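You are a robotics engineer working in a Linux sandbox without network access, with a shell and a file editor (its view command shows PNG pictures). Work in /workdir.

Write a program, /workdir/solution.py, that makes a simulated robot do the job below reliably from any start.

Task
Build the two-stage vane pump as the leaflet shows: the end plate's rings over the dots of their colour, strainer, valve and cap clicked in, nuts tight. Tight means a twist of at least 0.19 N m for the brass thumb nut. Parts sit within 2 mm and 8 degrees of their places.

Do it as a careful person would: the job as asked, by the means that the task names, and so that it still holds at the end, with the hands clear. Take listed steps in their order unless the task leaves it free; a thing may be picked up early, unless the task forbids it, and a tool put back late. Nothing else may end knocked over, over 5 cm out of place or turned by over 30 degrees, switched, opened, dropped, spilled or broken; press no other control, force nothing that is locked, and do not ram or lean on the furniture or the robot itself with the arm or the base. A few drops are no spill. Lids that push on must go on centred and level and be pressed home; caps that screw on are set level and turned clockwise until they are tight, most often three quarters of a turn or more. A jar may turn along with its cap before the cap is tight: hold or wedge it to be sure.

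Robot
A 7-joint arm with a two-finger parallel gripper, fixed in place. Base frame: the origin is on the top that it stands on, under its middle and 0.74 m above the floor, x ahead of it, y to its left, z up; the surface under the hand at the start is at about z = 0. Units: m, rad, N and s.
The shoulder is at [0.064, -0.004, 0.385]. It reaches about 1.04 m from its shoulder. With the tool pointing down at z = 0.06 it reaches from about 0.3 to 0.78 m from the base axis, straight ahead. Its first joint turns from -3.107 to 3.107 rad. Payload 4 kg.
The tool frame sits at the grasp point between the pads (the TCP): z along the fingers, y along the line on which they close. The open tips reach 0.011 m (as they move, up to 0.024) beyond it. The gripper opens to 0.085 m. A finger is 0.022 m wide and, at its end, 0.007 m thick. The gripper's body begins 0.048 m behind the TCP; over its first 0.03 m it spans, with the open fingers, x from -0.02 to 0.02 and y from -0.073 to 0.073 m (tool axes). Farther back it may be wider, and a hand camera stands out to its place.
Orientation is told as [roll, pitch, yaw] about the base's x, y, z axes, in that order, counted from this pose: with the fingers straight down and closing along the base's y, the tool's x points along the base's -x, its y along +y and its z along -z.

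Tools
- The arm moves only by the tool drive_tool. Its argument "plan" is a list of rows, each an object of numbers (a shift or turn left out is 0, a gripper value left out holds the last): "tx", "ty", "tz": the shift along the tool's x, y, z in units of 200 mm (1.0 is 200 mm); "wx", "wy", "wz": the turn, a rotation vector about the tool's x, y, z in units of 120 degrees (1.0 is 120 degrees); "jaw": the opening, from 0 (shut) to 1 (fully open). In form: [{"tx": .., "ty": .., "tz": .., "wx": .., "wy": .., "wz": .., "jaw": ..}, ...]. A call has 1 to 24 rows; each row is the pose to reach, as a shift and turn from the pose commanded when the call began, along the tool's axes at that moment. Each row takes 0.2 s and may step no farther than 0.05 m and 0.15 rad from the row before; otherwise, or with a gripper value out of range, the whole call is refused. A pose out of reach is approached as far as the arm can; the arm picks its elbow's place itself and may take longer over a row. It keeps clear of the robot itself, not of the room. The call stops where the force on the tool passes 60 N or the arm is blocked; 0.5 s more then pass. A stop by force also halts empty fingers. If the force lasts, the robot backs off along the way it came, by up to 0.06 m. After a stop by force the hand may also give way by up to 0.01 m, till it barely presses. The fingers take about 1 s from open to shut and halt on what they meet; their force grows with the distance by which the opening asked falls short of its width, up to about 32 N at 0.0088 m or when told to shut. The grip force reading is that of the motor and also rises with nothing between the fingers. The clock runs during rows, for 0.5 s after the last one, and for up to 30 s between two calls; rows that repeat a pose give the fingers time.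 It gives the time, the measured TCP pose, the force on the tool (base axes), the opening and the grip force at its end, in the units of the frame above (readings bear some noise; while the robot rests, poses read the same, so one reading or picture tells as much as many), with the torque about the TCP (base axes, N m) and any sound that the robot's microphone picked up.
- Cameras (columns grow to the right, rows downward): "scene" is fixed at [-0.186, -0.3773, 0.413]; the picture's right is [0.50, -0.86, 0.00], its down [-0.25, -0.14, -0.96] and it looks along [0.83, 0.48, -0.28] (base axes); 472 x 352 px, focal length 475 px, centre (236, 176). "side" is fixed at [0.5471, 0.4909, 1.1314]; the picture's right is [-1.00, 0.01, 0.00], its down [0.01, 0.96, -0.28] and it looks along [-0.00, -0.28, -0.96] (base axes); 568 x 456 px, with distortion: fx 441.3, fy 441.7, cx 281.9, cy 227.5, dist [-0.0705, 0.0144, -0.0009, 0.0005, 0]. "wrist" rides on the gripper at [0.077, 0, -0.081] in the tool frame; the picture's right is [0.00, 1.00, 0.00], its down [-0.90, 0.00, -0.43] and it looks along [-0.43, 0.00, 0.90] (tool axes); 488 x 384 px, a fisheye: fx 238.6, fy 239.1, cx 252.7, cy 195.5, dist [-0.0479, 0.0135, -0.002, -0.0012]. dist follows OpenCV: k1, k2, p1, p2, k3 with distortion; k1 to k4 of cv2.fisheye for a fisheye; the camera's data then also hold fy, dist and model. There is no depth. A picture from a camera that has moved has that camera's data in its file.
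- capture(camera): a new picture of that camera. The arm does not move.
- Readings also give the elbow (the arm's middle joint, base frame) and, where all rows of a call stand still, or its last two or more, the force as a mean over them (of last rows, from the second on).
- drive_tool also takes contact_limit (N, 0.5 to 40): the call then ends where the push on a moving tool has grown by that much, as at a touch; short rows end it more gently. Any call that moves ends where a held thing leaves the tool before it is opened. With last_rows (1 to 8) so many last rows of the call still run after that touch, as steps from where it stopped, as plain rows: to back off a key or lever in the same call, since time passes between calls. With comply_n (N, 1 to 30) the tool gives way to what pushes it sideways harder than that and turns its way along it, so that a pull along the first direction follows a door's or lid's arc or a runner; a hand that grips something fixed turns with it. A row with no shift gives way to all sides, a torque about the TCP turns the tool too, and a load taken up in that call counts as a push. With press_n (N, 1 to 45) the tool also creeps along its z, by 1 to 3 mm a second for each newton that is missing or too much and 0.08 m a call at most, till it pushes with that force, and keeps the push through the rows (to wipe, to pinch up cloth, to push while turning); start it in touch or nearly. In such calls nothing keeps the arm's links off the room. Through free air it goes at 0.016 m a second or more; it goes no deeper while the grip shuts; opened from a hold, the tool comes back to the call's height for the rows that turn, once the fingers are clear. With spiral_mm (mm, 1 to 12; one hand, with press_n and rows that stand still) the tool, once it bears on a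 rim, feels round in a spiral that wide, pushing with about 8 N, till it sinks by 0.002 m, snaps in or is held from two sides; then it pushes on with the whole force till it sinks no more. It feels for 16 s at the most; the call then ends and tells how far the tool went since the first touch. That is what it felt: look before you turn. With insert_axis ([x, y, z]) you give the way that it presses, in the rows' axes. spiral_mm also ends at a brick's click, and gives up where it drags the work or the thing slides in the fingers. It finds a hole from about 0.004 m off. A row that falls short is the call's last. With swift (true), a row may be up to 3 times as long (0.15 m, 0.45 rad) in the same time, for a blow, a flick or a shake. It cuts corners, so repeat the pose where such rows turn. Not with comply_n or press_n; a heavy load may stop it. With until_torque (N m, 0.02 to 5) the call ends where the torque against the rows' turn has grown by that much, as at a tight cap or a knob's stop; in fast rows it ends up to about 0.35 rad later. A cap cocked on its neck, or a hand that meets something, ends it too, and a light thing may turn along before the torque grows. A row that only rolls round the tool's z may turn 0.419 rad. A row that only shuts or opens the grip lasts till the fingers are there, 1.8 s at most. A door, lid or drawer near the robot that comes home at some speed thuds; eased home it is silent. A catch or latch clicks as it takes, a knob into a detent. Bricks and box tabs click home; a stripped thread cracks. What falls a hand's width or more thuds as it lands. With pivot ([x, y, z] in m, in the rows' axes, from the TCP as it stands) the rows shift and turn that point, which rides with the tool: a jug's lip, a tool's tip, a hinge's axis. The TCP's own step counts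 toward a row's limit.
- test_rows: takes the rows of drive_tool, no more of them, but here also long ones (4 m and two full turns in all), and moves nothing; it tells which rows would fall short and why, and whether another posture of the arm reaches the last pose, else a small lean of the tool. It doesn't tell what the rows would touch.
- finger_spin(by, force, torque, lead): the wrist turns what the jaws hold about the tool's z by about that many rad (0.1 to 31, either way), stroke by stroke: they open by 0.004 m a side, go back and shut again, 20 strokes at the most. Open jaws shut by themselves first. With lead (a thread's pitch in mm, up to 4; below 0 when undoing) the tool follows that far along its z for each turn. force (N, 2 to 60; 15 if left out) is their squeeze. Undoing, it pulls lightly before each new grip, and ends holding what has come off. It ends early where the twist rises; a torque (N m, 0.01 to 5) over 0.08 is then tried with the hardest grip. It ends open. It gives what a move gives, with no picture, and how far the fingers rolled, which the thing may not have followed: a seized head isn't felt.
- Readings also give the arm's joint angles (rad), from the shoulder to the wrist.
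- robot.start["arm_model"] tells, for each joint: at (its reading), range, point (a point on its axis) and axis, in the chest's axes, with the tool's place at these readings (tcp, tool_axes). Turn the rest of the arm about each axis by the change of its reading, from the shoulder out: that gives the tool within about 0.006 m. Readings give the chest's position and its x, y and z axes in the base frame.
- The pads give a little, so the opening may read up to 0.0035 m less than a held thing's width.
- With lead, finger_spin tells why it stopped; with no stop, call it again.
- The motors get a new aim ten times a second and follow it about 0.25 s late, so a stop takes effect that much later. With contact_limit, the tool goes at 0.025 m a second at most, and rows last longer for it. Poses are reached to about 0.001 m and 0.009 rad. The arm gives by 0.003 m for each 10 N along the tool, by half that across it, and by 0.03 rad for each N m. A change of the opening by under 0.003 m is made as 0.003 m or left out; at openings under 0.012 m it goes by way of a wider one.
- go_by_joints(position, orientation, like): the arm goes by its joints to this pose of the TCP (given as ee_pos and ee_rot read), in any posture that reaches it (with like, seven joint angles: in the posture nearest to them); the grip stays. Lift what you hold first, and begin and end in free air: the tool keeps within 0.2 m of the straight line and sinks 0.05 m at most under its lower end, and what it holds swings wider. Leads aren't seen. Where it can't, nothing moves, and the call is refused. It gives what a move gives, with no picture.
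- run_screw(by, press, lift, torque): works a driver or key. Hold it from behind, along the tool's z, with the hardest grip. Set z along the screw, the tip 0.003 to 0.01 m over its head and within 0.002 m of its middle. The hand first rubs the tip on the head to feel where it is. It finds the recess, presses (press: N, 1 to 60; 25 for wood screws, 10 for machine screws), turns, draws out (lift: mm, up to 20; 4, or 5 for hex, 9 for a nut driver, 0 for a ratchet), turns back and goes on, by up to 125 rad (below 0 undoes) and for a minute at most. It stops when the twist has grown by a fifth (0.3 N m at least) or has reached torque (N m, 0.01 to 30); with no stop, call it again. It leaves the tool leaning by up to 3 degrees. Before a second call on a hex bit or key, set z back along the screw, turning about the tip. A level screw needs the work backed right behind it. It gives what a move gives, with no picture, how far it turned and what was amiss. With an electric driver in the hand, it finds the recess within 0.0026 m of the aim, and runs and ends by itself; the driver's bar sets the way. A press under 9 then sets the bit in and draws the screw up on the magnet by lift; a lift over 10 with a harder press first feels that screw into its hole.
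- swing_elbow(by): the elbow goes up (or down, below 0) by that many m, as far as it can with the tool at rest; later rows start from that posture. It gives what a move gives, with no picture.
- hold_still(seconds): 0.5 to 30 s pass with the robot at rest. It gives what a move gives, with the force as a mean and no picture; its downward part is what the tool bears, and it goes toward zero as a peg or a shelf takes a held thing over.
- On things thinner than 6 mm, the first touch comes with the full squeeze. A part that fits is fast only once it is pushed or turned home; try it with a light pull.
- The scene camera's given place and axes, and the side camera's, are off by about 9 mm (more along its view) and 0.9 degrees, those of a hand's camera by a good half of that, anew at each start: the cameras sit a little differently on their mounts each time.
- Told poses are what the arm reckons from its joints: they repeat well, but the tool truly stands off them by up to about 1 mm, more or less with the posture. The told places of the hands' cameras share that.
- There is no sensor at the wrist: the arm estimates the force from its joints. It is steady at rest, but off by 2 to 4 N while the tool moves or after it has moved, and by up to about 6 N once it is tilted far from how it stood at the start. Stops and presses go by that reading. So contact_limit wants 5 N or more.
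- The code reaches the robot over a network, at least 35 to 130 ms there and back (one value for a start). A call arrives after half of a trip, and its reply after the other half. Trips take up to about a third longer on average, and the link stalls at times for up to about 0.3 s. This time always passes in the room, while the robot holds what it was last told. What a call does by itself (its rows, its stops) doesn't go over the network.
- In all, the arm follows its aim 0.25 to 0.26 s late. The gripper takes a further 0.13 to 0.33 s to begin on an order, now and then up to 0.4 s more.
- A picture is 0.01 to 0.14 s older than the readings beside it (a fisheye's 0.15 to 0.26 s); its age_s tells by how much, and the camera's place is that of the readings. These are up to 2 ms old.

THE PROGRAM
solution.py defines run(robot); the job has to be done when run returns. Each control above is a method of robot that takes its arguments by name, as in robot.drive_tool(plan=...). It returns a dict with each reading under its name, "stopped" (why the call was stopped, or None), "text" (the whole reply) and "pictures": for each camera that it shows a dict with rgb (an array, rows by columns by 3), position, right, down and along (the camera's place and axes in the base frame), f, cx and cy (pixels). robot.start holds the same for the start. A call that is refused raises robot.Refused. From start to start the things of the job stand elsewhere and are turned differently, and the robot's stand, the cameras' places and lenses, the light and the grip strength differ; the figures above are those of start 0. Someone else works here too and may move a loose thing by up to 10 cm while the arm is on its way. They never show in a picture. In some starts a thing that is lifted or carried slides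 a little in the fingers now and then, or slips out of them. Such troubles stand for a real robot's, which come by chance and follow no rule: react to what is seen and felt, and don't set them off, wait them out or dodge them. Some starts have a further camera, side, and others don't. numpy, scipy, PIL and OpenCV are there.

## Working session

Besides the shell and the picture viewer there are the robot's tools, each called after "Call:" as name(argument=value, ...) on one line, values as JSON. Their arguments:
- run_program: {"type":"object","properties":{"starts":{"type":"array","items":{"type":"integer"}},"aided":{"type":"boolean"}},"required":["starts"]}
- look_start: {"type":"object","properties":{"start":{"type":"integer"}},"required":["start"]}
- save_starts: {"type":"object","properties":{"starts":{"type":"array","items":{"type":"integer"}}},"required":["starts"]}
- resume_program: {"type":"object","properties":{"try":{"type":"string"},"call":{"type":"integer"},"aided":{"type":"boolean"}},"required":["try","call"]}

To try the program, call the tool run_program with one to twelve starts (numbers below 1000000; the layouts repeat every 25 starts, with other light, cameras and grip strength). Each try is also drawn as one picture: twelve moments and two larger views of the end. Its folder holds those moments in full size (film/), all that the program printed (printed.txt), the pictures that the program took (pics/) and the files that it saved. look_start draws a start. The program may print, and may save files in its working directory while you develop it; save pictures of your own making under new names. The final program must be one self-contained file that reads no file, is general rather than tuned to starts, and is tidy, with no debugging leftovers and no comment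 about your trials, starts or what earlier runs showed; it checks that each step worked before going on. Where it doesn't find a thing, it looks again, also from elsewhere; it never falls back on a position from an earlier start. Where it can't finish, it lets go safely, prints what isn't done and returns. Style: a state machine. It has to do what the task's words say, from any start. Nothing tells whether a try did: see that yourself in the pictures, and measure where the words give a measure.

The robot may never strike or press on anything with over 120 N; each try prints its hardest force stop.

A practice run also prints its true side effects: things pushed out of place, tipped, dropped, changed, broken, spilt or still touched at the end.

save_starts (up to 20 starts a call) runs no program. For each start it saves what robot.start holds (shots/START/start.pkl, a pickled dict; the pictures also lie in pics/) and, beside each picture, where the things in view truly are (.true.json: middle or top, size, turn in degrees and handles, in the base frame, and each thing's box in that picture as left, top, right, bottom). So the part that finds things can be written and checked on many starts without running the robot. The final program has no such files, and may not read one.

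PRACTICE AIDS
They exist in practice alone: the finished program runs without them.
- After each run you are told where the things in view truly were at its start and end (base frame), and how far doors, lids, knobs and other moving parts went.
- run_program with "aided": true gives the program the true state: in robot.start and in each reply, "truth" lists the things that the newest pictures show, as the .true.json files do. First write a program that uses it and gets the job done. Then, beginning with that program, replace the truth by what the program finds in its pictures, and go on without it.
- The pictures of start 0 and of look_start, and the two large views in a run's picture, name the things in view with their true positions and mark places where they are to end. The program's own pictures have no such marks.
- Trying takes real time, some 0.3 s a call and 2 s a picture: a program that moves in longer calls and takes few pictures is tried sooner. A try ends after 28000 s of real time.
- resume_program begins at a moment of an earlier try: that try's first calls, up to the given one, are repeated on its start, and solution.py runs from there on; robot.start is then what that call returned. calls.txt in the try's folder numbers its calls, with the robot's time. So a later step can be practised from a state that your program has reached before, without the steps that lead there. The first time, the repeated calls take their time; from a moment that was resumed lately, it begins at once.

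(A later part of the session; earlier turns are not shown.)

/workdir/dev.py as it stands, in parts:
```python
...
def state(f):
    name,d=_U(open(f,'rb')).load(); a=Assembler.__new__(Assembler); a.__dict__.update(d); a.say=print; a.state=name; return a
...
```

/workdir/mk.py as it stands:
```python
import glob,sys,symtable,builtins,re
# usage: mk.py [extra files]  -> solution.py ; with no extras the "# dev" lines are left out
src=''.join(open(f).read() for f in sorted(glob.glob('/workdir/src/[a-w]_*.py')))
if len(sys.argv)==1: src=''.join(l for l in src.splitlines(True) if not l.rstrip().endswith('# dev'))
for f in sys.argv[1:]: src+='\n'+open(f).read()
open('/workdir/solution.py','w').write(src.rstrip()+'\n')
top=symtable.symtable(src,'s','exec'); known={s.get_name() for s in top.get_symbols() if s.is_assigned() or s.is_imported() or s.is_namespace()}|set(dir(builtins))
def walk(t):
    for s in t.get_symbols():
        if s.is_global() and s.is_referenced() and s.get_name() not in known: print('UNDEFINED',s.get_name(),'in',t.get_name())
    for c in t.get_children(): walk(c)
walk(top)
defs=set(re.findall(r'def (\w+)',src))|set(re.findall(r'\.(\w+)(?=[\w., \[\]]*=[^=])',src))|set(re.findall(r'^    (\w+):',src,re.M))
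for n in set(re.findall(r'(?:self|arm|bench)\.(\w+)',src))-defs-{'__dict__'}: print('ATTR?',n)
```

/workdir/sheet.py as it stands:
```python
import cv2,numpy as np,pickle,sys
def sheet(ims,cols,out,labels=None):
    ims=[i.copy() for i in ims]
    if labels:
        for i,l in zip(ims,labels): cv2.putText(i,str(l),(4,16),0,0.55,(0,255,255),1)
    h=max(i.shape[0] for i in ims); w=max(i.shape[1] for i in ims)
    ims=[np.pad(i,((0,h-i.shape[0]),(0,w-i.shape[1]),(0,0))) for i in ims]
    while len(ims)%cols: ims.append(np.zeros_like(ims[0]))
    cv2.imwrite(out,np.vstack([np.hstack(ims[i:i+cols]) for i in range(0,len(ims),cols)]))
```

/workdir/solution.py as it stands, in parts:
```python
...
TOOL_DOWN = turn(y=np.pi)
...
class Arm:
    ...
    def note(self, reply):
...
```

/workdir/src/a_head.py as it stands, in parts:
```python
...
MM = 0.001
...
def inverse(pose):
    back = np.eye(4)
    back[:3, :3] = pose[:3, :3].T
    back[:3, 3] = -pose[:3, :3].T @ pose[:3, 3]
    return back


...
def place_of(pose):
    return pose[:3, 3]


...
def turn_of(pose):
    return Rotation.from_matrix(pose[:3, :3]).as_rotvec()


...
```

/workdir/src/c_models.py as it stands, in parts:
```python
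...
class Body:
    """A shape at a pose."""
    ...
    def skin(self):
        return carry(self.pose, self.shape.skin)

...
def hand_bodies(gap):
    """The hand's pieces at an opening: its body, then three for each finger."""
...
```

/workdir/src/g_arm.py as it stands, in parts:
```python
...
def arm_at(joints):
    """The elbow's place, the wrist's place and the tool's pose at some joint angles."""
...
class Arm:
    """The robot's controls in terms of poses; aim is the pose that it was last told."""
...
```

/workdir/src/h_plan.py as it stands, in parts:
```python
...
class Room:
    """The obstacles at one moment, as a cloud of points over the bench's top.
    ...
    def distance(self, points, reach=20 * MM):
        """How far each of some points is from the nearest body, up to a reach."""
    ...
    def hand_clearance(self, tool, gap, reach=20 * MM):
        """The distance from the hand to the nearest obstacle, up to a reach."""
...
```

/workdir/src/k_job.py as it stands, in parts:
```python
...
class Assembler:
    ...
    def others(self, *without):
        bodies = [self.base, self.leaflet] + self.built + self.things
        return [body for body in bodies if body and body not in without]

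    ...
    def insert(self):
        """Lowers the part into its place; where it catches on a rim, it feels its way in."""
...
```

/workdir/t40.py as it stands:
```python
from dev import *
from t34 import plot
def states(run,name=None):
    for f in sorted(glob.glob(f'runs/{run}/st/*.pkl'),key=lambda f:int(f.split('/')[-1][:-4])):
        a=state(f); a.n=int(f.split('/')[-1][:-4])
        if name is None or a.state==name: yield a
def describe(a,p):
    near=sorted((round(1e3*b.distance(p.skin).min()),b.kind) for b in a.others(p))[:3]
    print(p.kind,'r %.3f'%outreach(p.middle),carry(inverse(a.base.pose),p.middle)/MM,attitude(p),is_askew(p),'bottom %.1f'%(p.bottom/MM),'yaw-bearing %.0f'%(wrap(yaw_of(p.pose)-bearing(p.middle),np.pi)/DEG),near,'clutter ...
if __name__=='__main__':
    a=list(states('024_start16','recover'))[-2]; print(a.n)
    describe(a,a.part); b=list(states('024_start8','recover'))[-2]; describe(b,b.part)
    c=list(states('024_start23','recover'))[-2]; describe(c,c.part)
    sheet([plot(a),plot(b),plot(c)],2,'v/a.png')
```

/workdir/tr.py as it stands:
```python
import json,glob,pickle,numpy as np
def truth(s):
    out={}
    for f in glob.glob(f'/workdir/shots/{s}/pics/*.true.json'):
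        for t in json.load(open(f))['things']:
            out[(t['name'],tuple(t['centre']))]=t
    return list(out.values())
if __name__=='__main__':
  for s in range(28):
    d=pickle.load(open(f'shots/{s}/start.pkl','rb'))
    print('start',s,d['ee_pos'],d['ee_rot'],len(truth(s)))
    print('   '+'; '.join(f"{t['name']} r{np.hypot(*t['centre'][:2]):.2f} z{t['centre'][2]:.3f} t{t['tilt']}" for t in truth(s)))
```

Call:
run_program(starts=[48], aided=true)

```text
start 48: the program ran to its end; ended at 14 s after 2 calls; force stops 0; side effects: none; picture: runs/035_start48/film.png
truly, at the start (base frame, m): tall stator middle [0.891, -0.249, 0.015], turned 24.0 degrees; tall rotor middle [0.74, -0.3, 0.015], turned -50.0 degrees; tall vane middle [0.76, -0.203, 0.023], turned 170.0 degrees; tall vane middle [0.73, -0.198, 0.023], turned 170.0 degrees; middle plate middle [0.324, -0.262, 0.016], turned 170.0 degrees; short stator middle [0.793, -0.526, 0.009], turned -59.0 degrees; short rotor middle [0.586, -0.076, 0.009], turned 51.0 degrees; short vane middle [0.438, -0.223, 0.009], turned 122.0 degrees; end plate middle [0.309, -0.351, 0.017], turned 170.0 degrees; steel spacer middle [0.201, -0.257, 0.008], turned 108.0 degrees; steel spacer middle [0.263, -0.111, 0.008], turned -74.0 degrees; inlet strainer middle [0.718, -0.097, 0.009], turned 128.0 degrees; exhaust valve middle [0.453, -0.369, 0.009], turned -128.0 degrees; shaft cap middle [0.551, -0.154, 0.009], turned -151.0 degrees; brass thumb nut middle [0.544, -0.334, 0.007], turned 138.0 degrees; brass thumb nut middle [0.243, -0.175, 0.007], turned 91.0 degrees
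truly, at the end (base frame, m): tall stator middle [0.891, -0.249, 0.015], turned 24.0 degrees; tall rotor middle [0.74, -0.3, 0.015], turned -50.0 degrees; tall vane middle [0.76, -0.203, 0.023], turned 170.0 degrees; tall vane middle [0.73, -0.198, 0.023], turned 170.0 degrees; middle plate middle [0.324, -0.262, 0.016], turned 170.0 degrees; short stator middle [0.793, -0.526, 0.009], turned -59.0 degrees; short rotor middle [0.586, -0.076, 0.009], turned 51.0 degrees; short vane middle [0.897, -0.442, 0.009], turned -3.0 degrees; short vane middle [0.438, -0.223, 0.009], turned 122.0 degrees; end plate middle [0.309, -0.351, 0.017], turned 170.0 degrees; steel spacer middle [0.201, -0.257, 0.008], turned 108.0 degrees; steel spacer middle [0.263, -0.111, 0.008], turned -74.0 degrees; inlet strainer middle [0.718, -0.097, 0.009], turned 128.0 degrees; exhaust valve middle [0.453, -0.369, 0.009], turned -128.0 degrees; shaft cap middle [0.551, -0.154, 0.009], turned -151.0 degrees; brass thumb nut middle [0.544, -0.334, 0.007], turned 138.0 degrees
7.2 [-0.534  0.48   0.     2.108  0.003  0.553 -0.002] [ 0.37  -0.182  0.181] [ 0.37  -0.182  0.181] None
14.3 [ 0.049  0.827 -0.026  1.932 -2.162 -0.871  0.483] [ 0.451 -0.165  0.14 ] [ 0.451 -0.165  0.14 ] None
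```

```bash
cd /workdir; export OMP_NUM_THREADS=1 OPENBLAS_NUM_THREADS=1; cat > t49.py <<'E'
from t40 import *
a=state('runs/034_start48/st/328.pkl'); b=state('runs/034_start48/st/330.pkl'); arm=a.arm
for o in a.others():
    r=Room([o],-1); d=r.hand_clearance(b.arm.tool,b.arm.gap,0.05)
    if d<0.03:
        best=min((Body('h',b.arm.tool@h.pose,h.shape).distance(o.skin).min(),k,tuple(o.skin[Body('h',b.arm.tool@h.pose,h.shape).distance(o.skin).argmin()].round(3))) for k,h in enumerate(hand_bodies(0.085)))
        print(o.kind,d/MM,best)
E
python3 t49.py; ls runs/035_start48/film; ls runs/034_start48/pics | sed -n '1,3p;$p'
```

```text
base -0.24891363488065837 (np.float64(-0.00024891363488069307), 4, (np.float64(0.497), np.float64(-0.248), np.float64(0.103)))
tall stator 27.499593433387503 (np.float64(0.02751758427699456), 4, (np.float64(0.503), np.float64(-0.242), np.float64(0.068)))
middle plate 19.542577202315112 (np.float64(0.01954257720231509), 4, (np.float64(0.5), np.float64(-0.239), np.float64(0.075)))
short rotor 18.071911238702423 (np.float64(0.018071911238702373), 4, (np.float64(0.524), np.float64(-0.243), np.float64(0.093)))
short stator 1.4995934333874998 (np.float64(0.002015700326834772), 4, (np.float64(0.499), np.float64(-0.241), np.float64(0.094)))
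00_0s.png
01_0s.png
02_7s.png
03_7s.png
04_7s.png
05_7s.png
06_14s.png
07_14s.png
08_14s.png
09_14s.png
10_14s.png
11_14s.png
000_scene.json
000_scene.png
000_side.json
835_wrist.png
```

View /workdir/runs/035_start48/film.png

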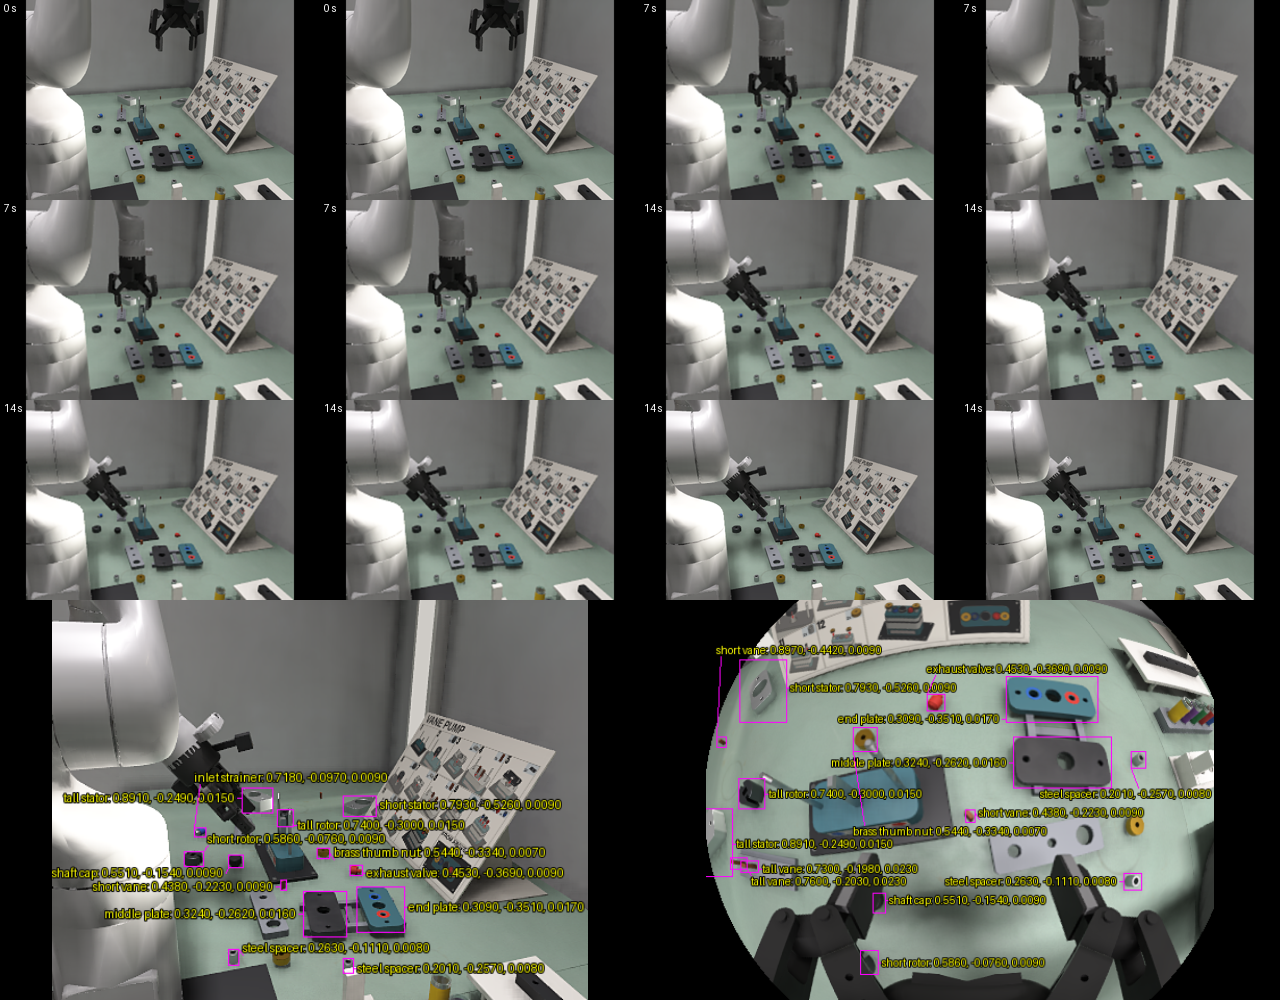

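```bash
cd /workdir; cat > x_leg.py <<'E'
_bj=Arm.by_joints
def bj(self,pose,joints,halvings=3):
    j0=self.joints; r=_bj(self,pose,joints,halvings); np.set_printoptions(precision=5)
    print('leg',j0,'->',joints,'got',self.joints,self.reply['clock'],self.reply['stopped']); return r
Arm.by_joints=bj
MAXCALLS=2
E
echo '["034_start48",328]' > resume.json; python3 mk.py x_tab.py x_dev.py x_leg.py
```

```text
ATTR? astype
```

Call:
resume_program(try="034_start48", call=328, aided=true)

```text
start 48: the program ran to its end; ended at 629 s after 3 calls; force stops 1, the hardest at 62 N; side effects: none; picture: runs/036_start48/film.png
truly, at the start (base frame, m): tall stator middle [0.891, -0.249, 0.015], turned 24.0 degrees; tall rotor middle [0.74, -0.3, 0.015], turned -50.0 degrees; tall vane middle [0.76, -0.203, 0.023], turned 170.0 degrees; tall vane middle [0.73, -0.198, 0.023], turned 170.0 degrees; middle plate middle [0.324, -0.262, 0.016], turned 170.0 degrees; short stator middle [0.793, -0.526, 0.009], turned -59.0 degrees; short rotor middle [0.586, -0.076, 0.009], turned 51.0 degrees; short vane middle [0.438, -0.223, 0.009], turned 122.0 degrees; end plate middle [0.309, -0.351, 0.017], turned 170.0 degrees; steel spacer middle [0.201, -0.257, 0.008], turned 108.0 degrees; steel spacer middle [0.263, -0.111, 0.008], turned -74.0 degrees; inlet strainer middle [0.718, -0.097, 0.009], turned 128.0 degrees; exhaust valve middle [0.453, -0.369, 0.009], turned -128.0 degrees; shaft cap middle [0.551, -0.154, 0.009], turned -151.0 degrees; brass thumb nut middle [0.544, -0.334, 0.007], turned 138.0 degrees; brass thumb nut middle [0.243, -0.175, 0.007], turned 91.0 degrees
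truly, at the end (base frame, m): tall stator middle [0.54, -0.25, 0.053], turned 0.0 degrees; tall rotor middle [0.54, -0.248, 0.053], turned -1.0 degrees; tall vane middle [0.525, -0.248, 0.053], turned 179.0 degrees; tall vane middle [0.555, -0.248, 0.053], turned 180.0 degrees; middle plate middle [0.54, -0.25, 0.072], turned 180.0 degrees; short stator middle [0.54, -0.25, 0.085], turned 180.0 degrees; short rotor middle [0.54, -0.248, 0.085], turned 1.0 degrees; short vane middle [0.897, -0.442, 0.009], turned -3.0 degrees; short vane middle [0.438, -0.223, 0.009], turned 119.0 degrees; end plate middle [0.309, -0.351, 0.017], turned 170.0 degrees; steel spacer middle [0.201, -0.257, 0.008], turned 108.0 degrees; steel spacer middle [0.263, -0.111, 0.008], turned -74.0 degrees; inlet strainer middle [0.718, -0.097, 0.009], turned 128.0 degrees; exhaust valve middle [0.453, -0.369, 0.009], turned -128.0 degrees; shaft cap middle [0.551, -0.154, 0.009], turned -151.0 degrees; brass thumb nut middle [0.544, -0.334, 0.007], turned 138.0 degrees
leg [-0.496  0.627  0.061  1.848 -0.061  0.674 -0.408] -> [-0.53497  0.48392  0.       2.10789  0.       0.54979 -0.     ] got [-0.534  0.482  0.005  2.108 -0.003  0.548  0.002] 621.7 None
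leg [-0.534  0.482  0.005  2.108 -0.003  0.548  0.002] -> [ 0.07021  0.83104  0.       1.92795 -2.18165 -0.86266  0.49584] got [ 0.003  0.897  0.115  1.974 -1.927 -0.714  0.618] 627.4 the force on the tool passed its limit at 62 N (the readings are from after the stop); the commanded pose is now the measured one
survey: the arm was stopped on its way
recover: call limit
EXC SystemError: call limit
```

```bash
cd /workdir; export OMP_NUM_THREADS=1 OPENBLAS_NUM_THREADS=1; cat > t49.py <<'E'
from dev import *
import re
from scipy.optimize import least_squares
q0=np.array([-0.534,0.482,0.005,2.108,-0.003,0.548,0.002]); qt=np.array([0.07021,0.83104,0.,1.92795,-2.18165,-0.86266,0.49584]); q=np.array([0.003,0.897,0.115,1.974,-1.927,-0.714,0.618])
T=arm_at(qt)[2]
for q2 in np.arange(-1,1.01,0.25):
    def r(x):
        E=inverse(T)@arm_at(np.insert(x,2,q2))[2]; return np.r_[place_of(E),turn_of(E)]
    s=np.insert(least_squares(r,np.delete(qt,2)).x,2,q2); d=s-q0; f=(q-q0)@d/(d@d); print(s,round(f,2),q-q0-f*d)
R=[]
for f in glob.glob('runs/03[134]*/legs.txt'):
    for l in open(f):
        m=re.search(r'route-leg ([\d.]+)s \[(.*)\] miss',l)
        if m: R.append((float(m[1]),*np.abs(np.array(m[2].split(),float))))
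R=np.array(R); print(len(R))
im=np.full((500,800,3),255,np.uint8)
for r in R: cv2.circle(im,(int(r[1:].max()*150),499-int(r[0]*30)),1,(0,0,255) if r[1:].argmax()==4 else (255,0,0) if r[1:].argmax()==6 else (0,0,0),-1)
cv2.imwrite('v/a.png',im)
E
python3 t49.py
```

```text
[-0.55  1.12 -1.    1.93 -1.72 -1.6   0.19] 0.7 [ 0.55 -0.03  0.81 -0.01 -0.73  0.23  0.48]
[-0.42  0.99 -0.75  1.93 -1.82 -1.37  0.24] 0.79 [ 0.44  0.02  0.71  0.01 -0.48  0.26  0.43]
[-0.27  0.9  -0.5   1.93 -1.93 -1.18  0.3 ] 0.87 [ 0.3   0.05  0.55  0.02 -0.25  0.24  0.35]
[-0.1   0.85 -0.25  1.93 -2.04 -1.01  0.39] 0.91 [ 0.14  0.08  0.34  0.03 -0.07  0.15  0.27]
[ 0.07  0.83  0.    1.93 -2.18 -0.86  0.5 ] 0.9 [-0.01  0.1   0.11  0.03  0.04  0.01  0.17]
[ 0.24  0.85  0.25  1.93 -2.36 -0.73  0.65] 0.85 [-0.12  0.11 -0.1   0.02  0.08 -0.18  0.07]
[ 0.41  0.9   0.5   1.93 -2.62 -0.62  0.88] 0.76 [-0.17  0.1  -0.26  0.    0.06 -0.38 -0.05]
[ 0.56  0.99  0.75  1.93 -3.   -0.55  1.23] 0.64 [-0.16  0.09 -0.37 -0.02 -0.   -0.55 -0.17]
[ 0.69  1.12  1.    1.93 -3.47 -0.58  1.67] 0.54 [-0.12  0.07 -0.42 -0.04 -0.07 -0.66 -0.28]
2375
```

View /workdir/v/a.png

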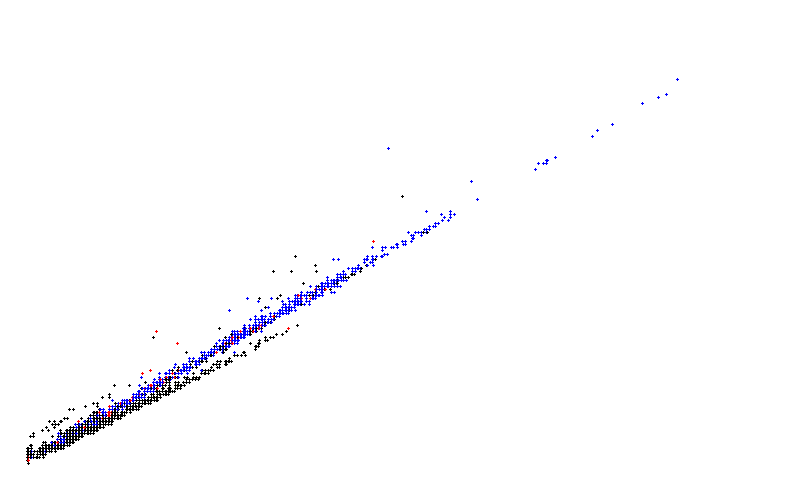

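```bash
cd /workdir; rm resume.json; cat > x_leg.py <<'E'
def run(robot):
    np.set_printoptions(precision=2,suppress=True,linewidth=200)
    arm=Arm(robot); t=[0]
    def go(q,show=True):
        q=np.array(q,float); pose=arm_at(q)[2]; j0=arm.joints
        angles = Rotation.from_matrix((pose @ inverse(TOOL_DOWN))[:3, :3]).as_euler("xyz")
        P=np.array([place_of(arm_at(j)[2]) for j in np.linspace(j0,q,21)]); L=np.linspace(P[0],P[-1],21)
        m='same %.3f near %.3f sink %.3f'%(np.linalg.norm(P-L,axis=1).max(),cKDTree(np.linspace(P[0],P[-1],200)).query(P)[0].max(),L[:,2].min()-P[:,2].min())
        try: r=robot.go_by_joints(position=place_of(pose).tolist(),orientation=angles.tolist(), like=q.tolist())
        except robot.Refused as e: print('refused',m,str(e)[:150]); return False
        arm.note(r); dt=r['clock']-t[0]; t[0]=r['clock']
        if show: print('dt %.1f extra %.1f'%(dt,dt-1.0-2.82*np.abs(arm.joints-j0).max()),m,arm.joints-q,r['stopped'])
        return True
    A=[0.5,0.482,0.005,2.108,-0.003,0.548,0.002]
    go(A,False)
    for j5,j6,j2 in [(-2.18165,-0.86266,0.831),(-2.1,-0.86,0.83),(-2.25,-0.86,0.83),(-2.35,-0.86,0.83),(-2.5,-0.86,0.83),(-2.18,-1.0,0.83),(-2.18,-1.2,0.83),(-2.5,-1.2,0.83),(-2.7,-1.4,0.83)]:
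        if go([1.104,j2,0,1.928,j5,j6,0.49584]):
            if not go(A): go((arm.joints+A)/2,False); go(A,False)
E
python3 mk.py x_leg.py >/dev/null; sed -i 's/^.*# dev$//' solution.py
```

```text
(no output)
```

Call:
run_program(starts=[48], aided=true)

```text
start 48: the program ran to its end; ended at 152 s after 19 calls; force stops 0; side effects: none; picture: runs/037_start48/film.png
truly, at the start (base frame, m): tall stator middle [0.891, -0.249, 0.015], turned 24.0 degrees; tall rotor middle [0.74, -0.3, 0.015], turned -50.0 degrees; tall vane middle [0.76, -0.203, 0.023], turned 170.0 degrees; tall vane middle [0.73, -0.198, 0.023], turned 170.0 degrees; middle plate middle [0.324, -0.262, 0.016], turned 170.0 degrees; short stator middle [0.793, -0.526, 0.009], turned -59.0 degrees; short rotor middle [0.586, -0.076, 0.009], turned 51.0 degrees; short vane middle [0.438, -0.223, 0.009], turned 122.0 degrees; end plate middle [0.309, -0.351, 0.017], turned 170.0 degrees; steel spacer middle [0.201, -0.257, 0.008], turned 108.0 degrees; steel spacer middle [0.263, -0.111, 0.008], turned -74.0 degrees; inlet strainer middle [0.718, -0.097, 0.009], turned 128.0 degrees; exhaust valve middle [0.453, -0.369, 0.009], turned -128.0 degrees; shaft cap middle [0.551, -0.154, 0.009], turned -151.0 degrees; brass thumb nut middle [0.544, -0.334, 0.007], turned 138.0 degrees; brass thumb nut middle [0.243, -0.175, 0.007], turned 91.0 degrees
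truly, at the end (base frame, m): tall stator middle [0.891, -0.249, 0.015], turned 24.0 degrees; tall rotor middle [0.74, -0.3, 0.015], turned -50.0 degrees; tall vane middle [0.76, -0.203, 0.023], turned 170.0 degrees; tall vane middle [0.73, -0.198, 0.023], turned 170.0 degrees; middle plate middle [0.324, -0.262, 0.016], turned 170.0 degrees; short stator middle [0.793, -0.526, 0.009], turned -59.0 degrees; short rotor middle [0.586, -0.076, 0.009], turned 51.0 degrees; short vane middle [0.438, -0.223, 0.009], turned 122.0 degrees; end plate middle [0.309, -0.351, 0.017], turned 170.0 degrees; steel spacer middle [0.201, -0.257, 0.008], turned 108.0 degrees; steel spacer middle [0.263, -0.111, 0.008], turned -74.0 degrees; inlet strainer middle [0.718, -0.097, 0.009], turned 128.0 degrees; exhaust valve middle [0.453, -0.369, 0.009], turned -128.0 degrees; shaft cap middle [0.551, -0.154, 0.009], turned -151.0 degrees; brass thumb nut middle [0.544, -0.334, 0.007], turned 138.0 degrees; brass thumb nut middle [0.243, -0.175, 0.007], turned 91.0 degrees
dt 7.0 extra -0.1 same 0.183 near 0.147 sink 0.000 [-0.02  0.   -0.03  0.    0.02 -0.01 -0.02] None
dt 7.7 extra 0.6 same 0.182 near 0.147 sink 0.000 [-0.01  0.   -0.01 -0.    0.    0.01  0.01] None
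dt 7.4 extra 0.6 same 0.175 near 0.132 sink 0.000 [-0.03 -0.   -0.03  0.    0.03 -0.02 -0.02] None
dt 6.8 extra 0.0 same 0.175 near 0.133 sink 0.000 [ 0.01  0.    0.02  0.   -0.02  0.    0.02] None
dt 7.5 extra 0.3 same 0.185 near 0.157 sink 0.000 [-0.03 -0.   -0.04  0.    0.03 -0.02 -0.03] None
dt 7.3 extra 0.1 same 0.187 near 0.159 sink 0.000 [ 0.    0.    0.01 -0.   -0.01  0.    0.01] None
dt 7.7 extra 0.2 same 0.193 near 0.175 sink 0.000 [-0.03  0.   -0.04 -0.    0.03 -0.02 -0.02] None
dt 8.1 extra 0.6 same 0.194 near 0.176 sink 0.000 [-0.    0.    0.   -0.    0.    0.01  0.  ] None
dt 7.9 extra -0.0 same 0.203 near 0.200 sink 0.000 [-0.04  0.   -0.05 -0.    0.04 -0.02 -0.03] None
dt 8.0 extra 0.1 same 0.204 near 0.202 sink 0.000 [-0.02  0.   -0.01  0.    0.   -0.    0.01] None
dt 8.1 extra 1.0 same 0.195 near 0.167 sink 0.001 [-0.03 -0.   -0.03  0.    0.02 -0.01 -0.02] None
dt 7.5 extra 0.5 same 0.196 near 0.169 sink 0.001 [ 0.   -0.    0.01  0.   -0.02  0.    0.02] None
dt 10.6 extra 3.5 same 0.214 near 0.202 sink 0.004 [-0.02  0.   -0.02  0.    0.01 -0.01 -0.01] None
dt 8.5 extra 1.4 same 0.215 near 0.204 sink 0.004 [-0.   -0.    0.    0.   -0.01 -0.    0.01] None
dt 8.8 extra 0.8 same 0.238 near 0.215 sink 0.005 [-0.02 -0.   -0.03  0.    0.02 -0.01 -0.02] None
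dt 8.7 extra 0.7 same 0.239 near 0.217 sink 0.005 [ 0.01  0.    0.02  0.   -0.01 -0.    0.01] None
dt 8.5 extra -0.0 same 0.269 near 0.213 sink 0.003 [-0.04 -0.   -0.05 -0.    0.02 -0.01 -0.03] None
dt 8.5 extra -0.1 same 0.270 near 0.215 sink 0.003 [-0.01  0.   -0.   -0.    0.    0.    0.  ] None
```

```bash
cd /workdir; export OMP_NUM_THREADS=1 OPENBLAS_NUM_THREADS=1; cat > t49.py <<'E'
import glob,re,numpy as np
np.set_printoptions(precision=2,suppress=True,linewidth=200)
R=[]
for f in glob.glob('runs/03[134]*/legs.txt'):
    for l in open(f):
        m=re.search(r'route-leg ([\d.]+)s \[(.*)\] miss (.*)',l)
        if m: R.append((float(m[1]),*np.array(m[2].split(),float),float(m[3])))
R=np.array(R); ex=R[:,0]-1.0-2.82*np.abs(R[:,1:8]).max(1); big=np.abs(R[:,1:8]).max(1)>0.5
for k in np.argsort(-ex*big)[:28]: print('%.1f'%ex[k],R[k,1:])
for lo,hi in((0,.3),(.3,.6),(.6,1),(1,1.5),(1.5,9)):
    s=(np.abs(R[:,5])>=lo)&(np.abs(R[:,5])<hi)&big; print(lo,hi,s.sum(),np.percentile(ex[s],[50,90,99,100]))
E
python3 t49.py
```

```text
3.4 [ 0.18 -0.51 -0.02 -0.18 -1.01  0.84 -2.59  0.05]
1.7 [ 0.    0.33 -0.04 -0.07  1.04 -0.87  0.37  0.02]
1.5 [-0.42 -0.43 -0.02  1.1   0.06 -1.97 -1.29  0.03]
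1.5 [-0.24  1.32  0.02  0.17  0.03 -2.68 -0.92  0.02]
1.5 [-0.35  0.63 -0.03  0.   -0.34 -1.02 -0.35  0.04]
1.5 [ 0.41 -0.87  0.02  1.82  1.   -1.3  -1.36  0.01]
1.1 [-0.42 -0.31 -0.02  0.91  0.02 -1.94 -0.94  0.02]
1.0 [-0.24 -0.07 -0.03  0.25 -0.27 -0.47  1.65  0.34]
1.0 [-0.11  0.03 -0.08  0.22  0.14 -0.47  1.53  0.4 ]
0.9 [-0.52 -0.46 -0.03  1.19  0.13 -2.1  -0.93  0.02]
0.9 [ 0.24 -0.19 -0.02  0.23  1.18 -1.07 -0.34  0.04]
0.8 [-0.49 -0.17 -0.36  0.67  0.98 -1.73  1.35  0.01]
0.7 [-0.23 -0.68 -0.03  1.54 -1.03 -0.69  1.72  0.01]
0.7 [-0.07  0.48  0.06  0.08 -0.24 -0.84 -3.14  0.08]
0.7 [ 0.83  0.05 -0.05 -0.12 -0.18 -0.2   2.22  0.01]
0.7 [ 0.46 -0.23  0.44 -0.3  -0.01  0.76 -0.56  0.01]
0.6 [-0.54 -0.33  0.02  1.06  0.06 -2.11 -0.79  0.01]
0.6 [ 0.21  0.36 -0.11 -0.41 -0.09 -0.25  2.26  0.23]
0.6 [-0.21 -0.06  0.04  0.24 -0.42 -0.49  1.81  0.24]
0.6 [ 0.19 -0.59  0.06  1.31  0.91 -0.46 -2.84  0.03]
0.6 [-0.49  0.69 -0.21 -0.14  1.04 -1.46 -0.15  0.02]
0.6 [ 0.52 -0.05 -0.01 -0.21  2.49  0.1   0.26  0.1 ]
0.5 [-0.33 -0.23 -0.02  0.68 -0.02 -1.87 -0.71  0.04]
0.5 [ 0.94  0.31 -0.08 -0.05  0.95 -0.92 -0.16  0.04]
0.5 [ 0.17 -0.57 -0.07  0.92  1.17 -2.02 -0.34  0.05]
0.5 [-0.31 -0.28 -0.04  0.57  0.03 -0.3   0.55  0.04]
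0.5 [-0.34 -0.24 -0.03  0.68 -0.01 -1.85 -0.71  0.04]
0.5 [ 0.02  0.34  0.01 -0.68 -0.    0.11 -0.01  0.04]
0 0.3 1102 [-0.2   0.02  0.53  1.54]
0.3 0.6 411 [-0.07  0.1   0.35  1.52]
0.6 1 212 [-0.06  0.11  0.51  0.82]
1 1.5 64 [-0.04  0.5   2.31  3.4 ]
1.5 9 43 [-0.08  0.03  0.41  0.58]
```

```bash
cd /workdir; cat > x_leg.py <<'E'
def run(robot):
    np.set_printoptions(precision=3,suppress=True,linewidth=200)
    arm=Arm.__new__(Arm); arm.robot=robot; arm.heard=''; arm.note(robot.start); t=[robot.start['clock']]
    def go(q,show=True):
        q=np.array(q,float); pose=arm_at(q)[2]; j0=arm.joints
        angles = Rotation.from_matrix((pose @ inverse(TOOL_DOWN))[:3, :3]).as_euler("xyz")
        try: r=robot.go_by_joints(position=place_of(pose).tolist(),orientation=angles.tolist(), like=q.tolist())
        except robot.Refused as e: print('refused',str(e)[:150]); return False
        arm.note(r); dt=r['clock']-t[0]; t[0]=r['clock']
        if show: print('dt %.1f extra %.1f'%(dt,dt-1.0-2.82*np.abs(arm.joints-j0).max()),arm.joints-q,(place_of(arm.tool)-place_of(pose))/MM,str(r['stopped'])[:50])
        return True
    A=np.array([-0.53497,0.48392,0,2.10789,0,0.54979,0]); B=np.array([0.07021,0.83104,0.,1.92795,-2.18165,-0.86266,0.49584])
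    go(A)
    for n in (4,3,2):
        print('parts',n)
        for q in np.linspace(A,B,n+1)[1:]: go(q)
        for q in np.linspace(B,A,5)[1:]: go(q,False)
    for f in (0.6,0.7,0.8,0.9,1.0):
        print('upto',f); go(A+f*(B-A))
        for q in np.linspace(arm.joints,A,5)[1:]: go(q,False)
E
python3 mk.py x_leg.py >/dev/null; sed -i 's/^.*# dev$//' solution.py
```

```text
(no output)
```

Call:
resume_program(try="034_start48", call=328, aided=true)

```text
start 48: the program ran to its end; ended at 746 s after 47 calls; force stops 0; side effects: none; picture: runs/038_start48/film.png
truly, at the start (base frame, m): tall stator middle [0.891, -0.249, 0.015], turned 24.0 degrees; tall rotor middle [0.74, -0.3, 0.015], turned -50.0 degrees; tall vane middle [0.76, -0.203, 0.023], turned 170.0 degrees; tall vane middle [0.73, -0.198, 0.023], turned 170.0 degrees; middle plate middle [0.324, -0.262, 0.016], turned 170.0 degrees; short stator middle [0.793, -0.526, 0.009], turned -59.0 degrees; short rotor middle [0.586, -0.076, 0.009], turned 51.0 degrees; short vane middle [0.438, -0.223, 0.009], turned 122.0 degrees; end plate middle [0.309, -0.351, 0.017], turned 170.0 degrees; steel spacer middle [0.201, -0.257, 0.008], turned 108.0 degrees; steel spacer middle [0.263, -0.111, 0.008], turned -74.0 degrees; inlet strainer middle [0.718, -0.097, 0.009], turned 128.0 degrees; exhaust valve middle [0.453, -0.369, 0.009], turned -128.0 degrees; shaft cap middle [0.551, -0.154, 0.009], turned -151.0 degrees; brass thumb nut middle [0.544, -0.334, 0.007], turned 138.0 degrees; brass thumb nut middle [0.243, -0.175, 0.007], turned 91.0 degrees
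truly, at the end (base frame, m): tall stator middle [0.54, -0.25, 0.053], turned 0.0 degrees; middle plate middle [0.54, -0.25, 0.072], turned 180.0 degrees; short stator middle [0.54, -0.25, 0.085], turned 180.0 degrees; short rotor middle [0.54, -0.248, 0.085], turned 1.0 degrees; short vane middle [0.438, -0.223, 0.009], turned 119.0 degrees; end plate middle [0.309, -0.351, 0.017], turned 170.0 degrees; steel spacer middle [0.201, -0.257, 0.008], turned 108.0 degrees; steel spacer middle [0.263, -0.111, 0.008], turned -74.0 degrees; inlet strainer middle [0.718, -0.097, 0.009], turned 128.0 degrees; exhaust valve middle [0.453, -0.369, 0.009], turned -128.0 degrees; shaft cap middle [0.551, -0.154, 0.009], turned -151.0 degrees; brass thumb nut middle [0.544, -0.334, 0.007], turned 138.0 degrees; brass thumb nut middle [0.243, -0.175, 0.007], turned 91.0 degrees; valve holder middle [0.36, -0.18, 0.006], turned 180.0 degrees; plate rest middle [0.316, -0.306, 0.006], turned 170.0 degrees; yellow vial middle [0.082, -0.32, 0.037], turned -180.0 degrees
dt 2.0 extra -0.1 [-0.01   0.001 -0.005 -0.003  0.009  0.003 -0.002] [-0.601 -0.567  0.001] None
parts 4
dt 2.3 extra -0.2 [-0.007  0.    -0.007 -0.005  0.037  0.005 -0.038] [ 0.473 -0.114  0.154] None
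dt 2.3 extra -0.3 [ 0.012 -0.003  0.024  0.     0.021  0.02  -0.019] [-0.555  0.406  0.07 ] None
dt 2.5 extra -0.1 [ 0.008 -0.002  0.019  0.003 -0.005  0.018  0.005] [-0.239 -0.296 -0.239] None
dt 2.3 extra -0.2 [-0.    -0.     0.     0.002  0.004  0.001 -0.004] [-0.399  0.567  0.   ] None
parts 3
dt 2.9 extra -0.1 [-0.013  0.    -0.009  0.001  0.008  0.     0.001] [-0.443 -0.301 -0.086] None
dt 2.8 extra -0.2 [ 0.029  0.001  0.044  0.003  0.011  0.025 -0.02 ] [-0.23   0.419 -0.489] None
dt 2.9 extra -0.1 [-0.009 -0.002 -0.01   0.006  0.014  0.001 -0.011] [-0.299  0.267 -0.6  ] None
parts 2
dt 3.8 extra -0.2 [ 0.01  -0.001  0.021 -0.002  0.014  0.018 -0.012] [ 0.245  0.306 -0.23 ] None
dt 4.0 extra -0.1 [-0.007  0.002 -0.014  0.001  0.013 -0.01  -0.011] [-0.299  0.767  0.1  ] None
upto 0.6
dt 4.5 extra -0.1 [ 0.032 -0.001  0.047  0.    -0.     0.027 -0.01 ] [0.02  0.081 0.12 ] None
upto 0.7
dt 5.2 extra -0.1 [ 0.015 -0.003  0.03   0.001 -0.009  0.022  0.004] [ 0.25  -0.859  0.517] None
upto 0.8
dt 6.0 extra 0.2 [ 0.002 -0.003  0.005  0.003  0.005  0.004 -0.006] [-0.152  0.017  0.428] None
upto 0.9
dt 7.4 extra 0.9 [-0.005 -0.    -0.003  0.004  0.006  0.002 -0.006] [ 0.122  0.164 -0.185] None
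upto 1.0
dt 7.0 extra -0.1 [-0.014 -0.004 -0.016  0.006  0.018 -0.001 -0.011] [ 0.101  0.067 -0.1  ] None
```

```bash
cd /workdir && ls && wc -l src/*.py && cat mk.py | head -60
```

```text
an.py
bases.json
dev.py
e1.py
ed.py
exp.py
kv.py
lg.sh
lib0.py
mk.py
off.json
old
pics
pl.sh
runs
sheet.py
shots
solution.py
src
start0
t1.py
t15.py
t2.py
t33.py
t34.py
t40.py
t41.py
t42.py
t43.py
t44.py
t45.py
t46.py
t47.py
t48.py
t49.py
t50.py
t51.py
t52.py
t53.py
tb.sh
tr.py
v
x_aid.py
x_col2.py
x_dev.py
x_drop.py
x_leg.py
x_roll.py
x_tab.py
    92 src/a_head.py
   176 src/b_shape.py
   172 src/c_models.py
   283 src/d_view.py
   409 src/e_find.py
   235 src/g_arm.py
   415 src/h_plan.py
   581 src/k_job.py
  2363 total
import glob,sys,symtable,builtins,re
# usage: mk.py [extra files]  -> solution.py ; with no extras the "# dev" lines are left out
src=''.join(open(f).read() for f in sorted(glob.glob('/workdir/src/[a-w]_*.py')))
if len(sys.argv)==1: src=''.join(l for l in src.splitlines(True) if not l.rstrip().endswith('# dev'))
for f in sys.argv[1:]: src+='\n'+open(f).read()
open('/workdir/solution.py','w').write(src.rstrip()+'\n')
top=symtable.symtable(src,'s','exec'); known={s.get_name() for s in top.get_symbols() if s.is_assigned() or s.is_imported() or s.is_namespace()}|set(dir(builtins))
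def walk(t):
    for s in t.get_symbols():
        if s.is_global() and s.is_referenced() and s.get_name() not in known: print('UNDEFINED',s.get_name(),'in',t.get_name())
    for c in t.get_children(): walk(c)
walk(top)
defs=set(re.findall(r'def (\w+)',src))|set(re.findall(r'\.(\w+)(?=[\w., \[\]]*=[^=])',src))|set(re.findall(r'^    (\w+):',src,re.M))
for n in set(re.findall(r'(?:self|arm|bench)\.(\w+)',src))-defs-{'__dict__'}: print('ATTR?',n)
```

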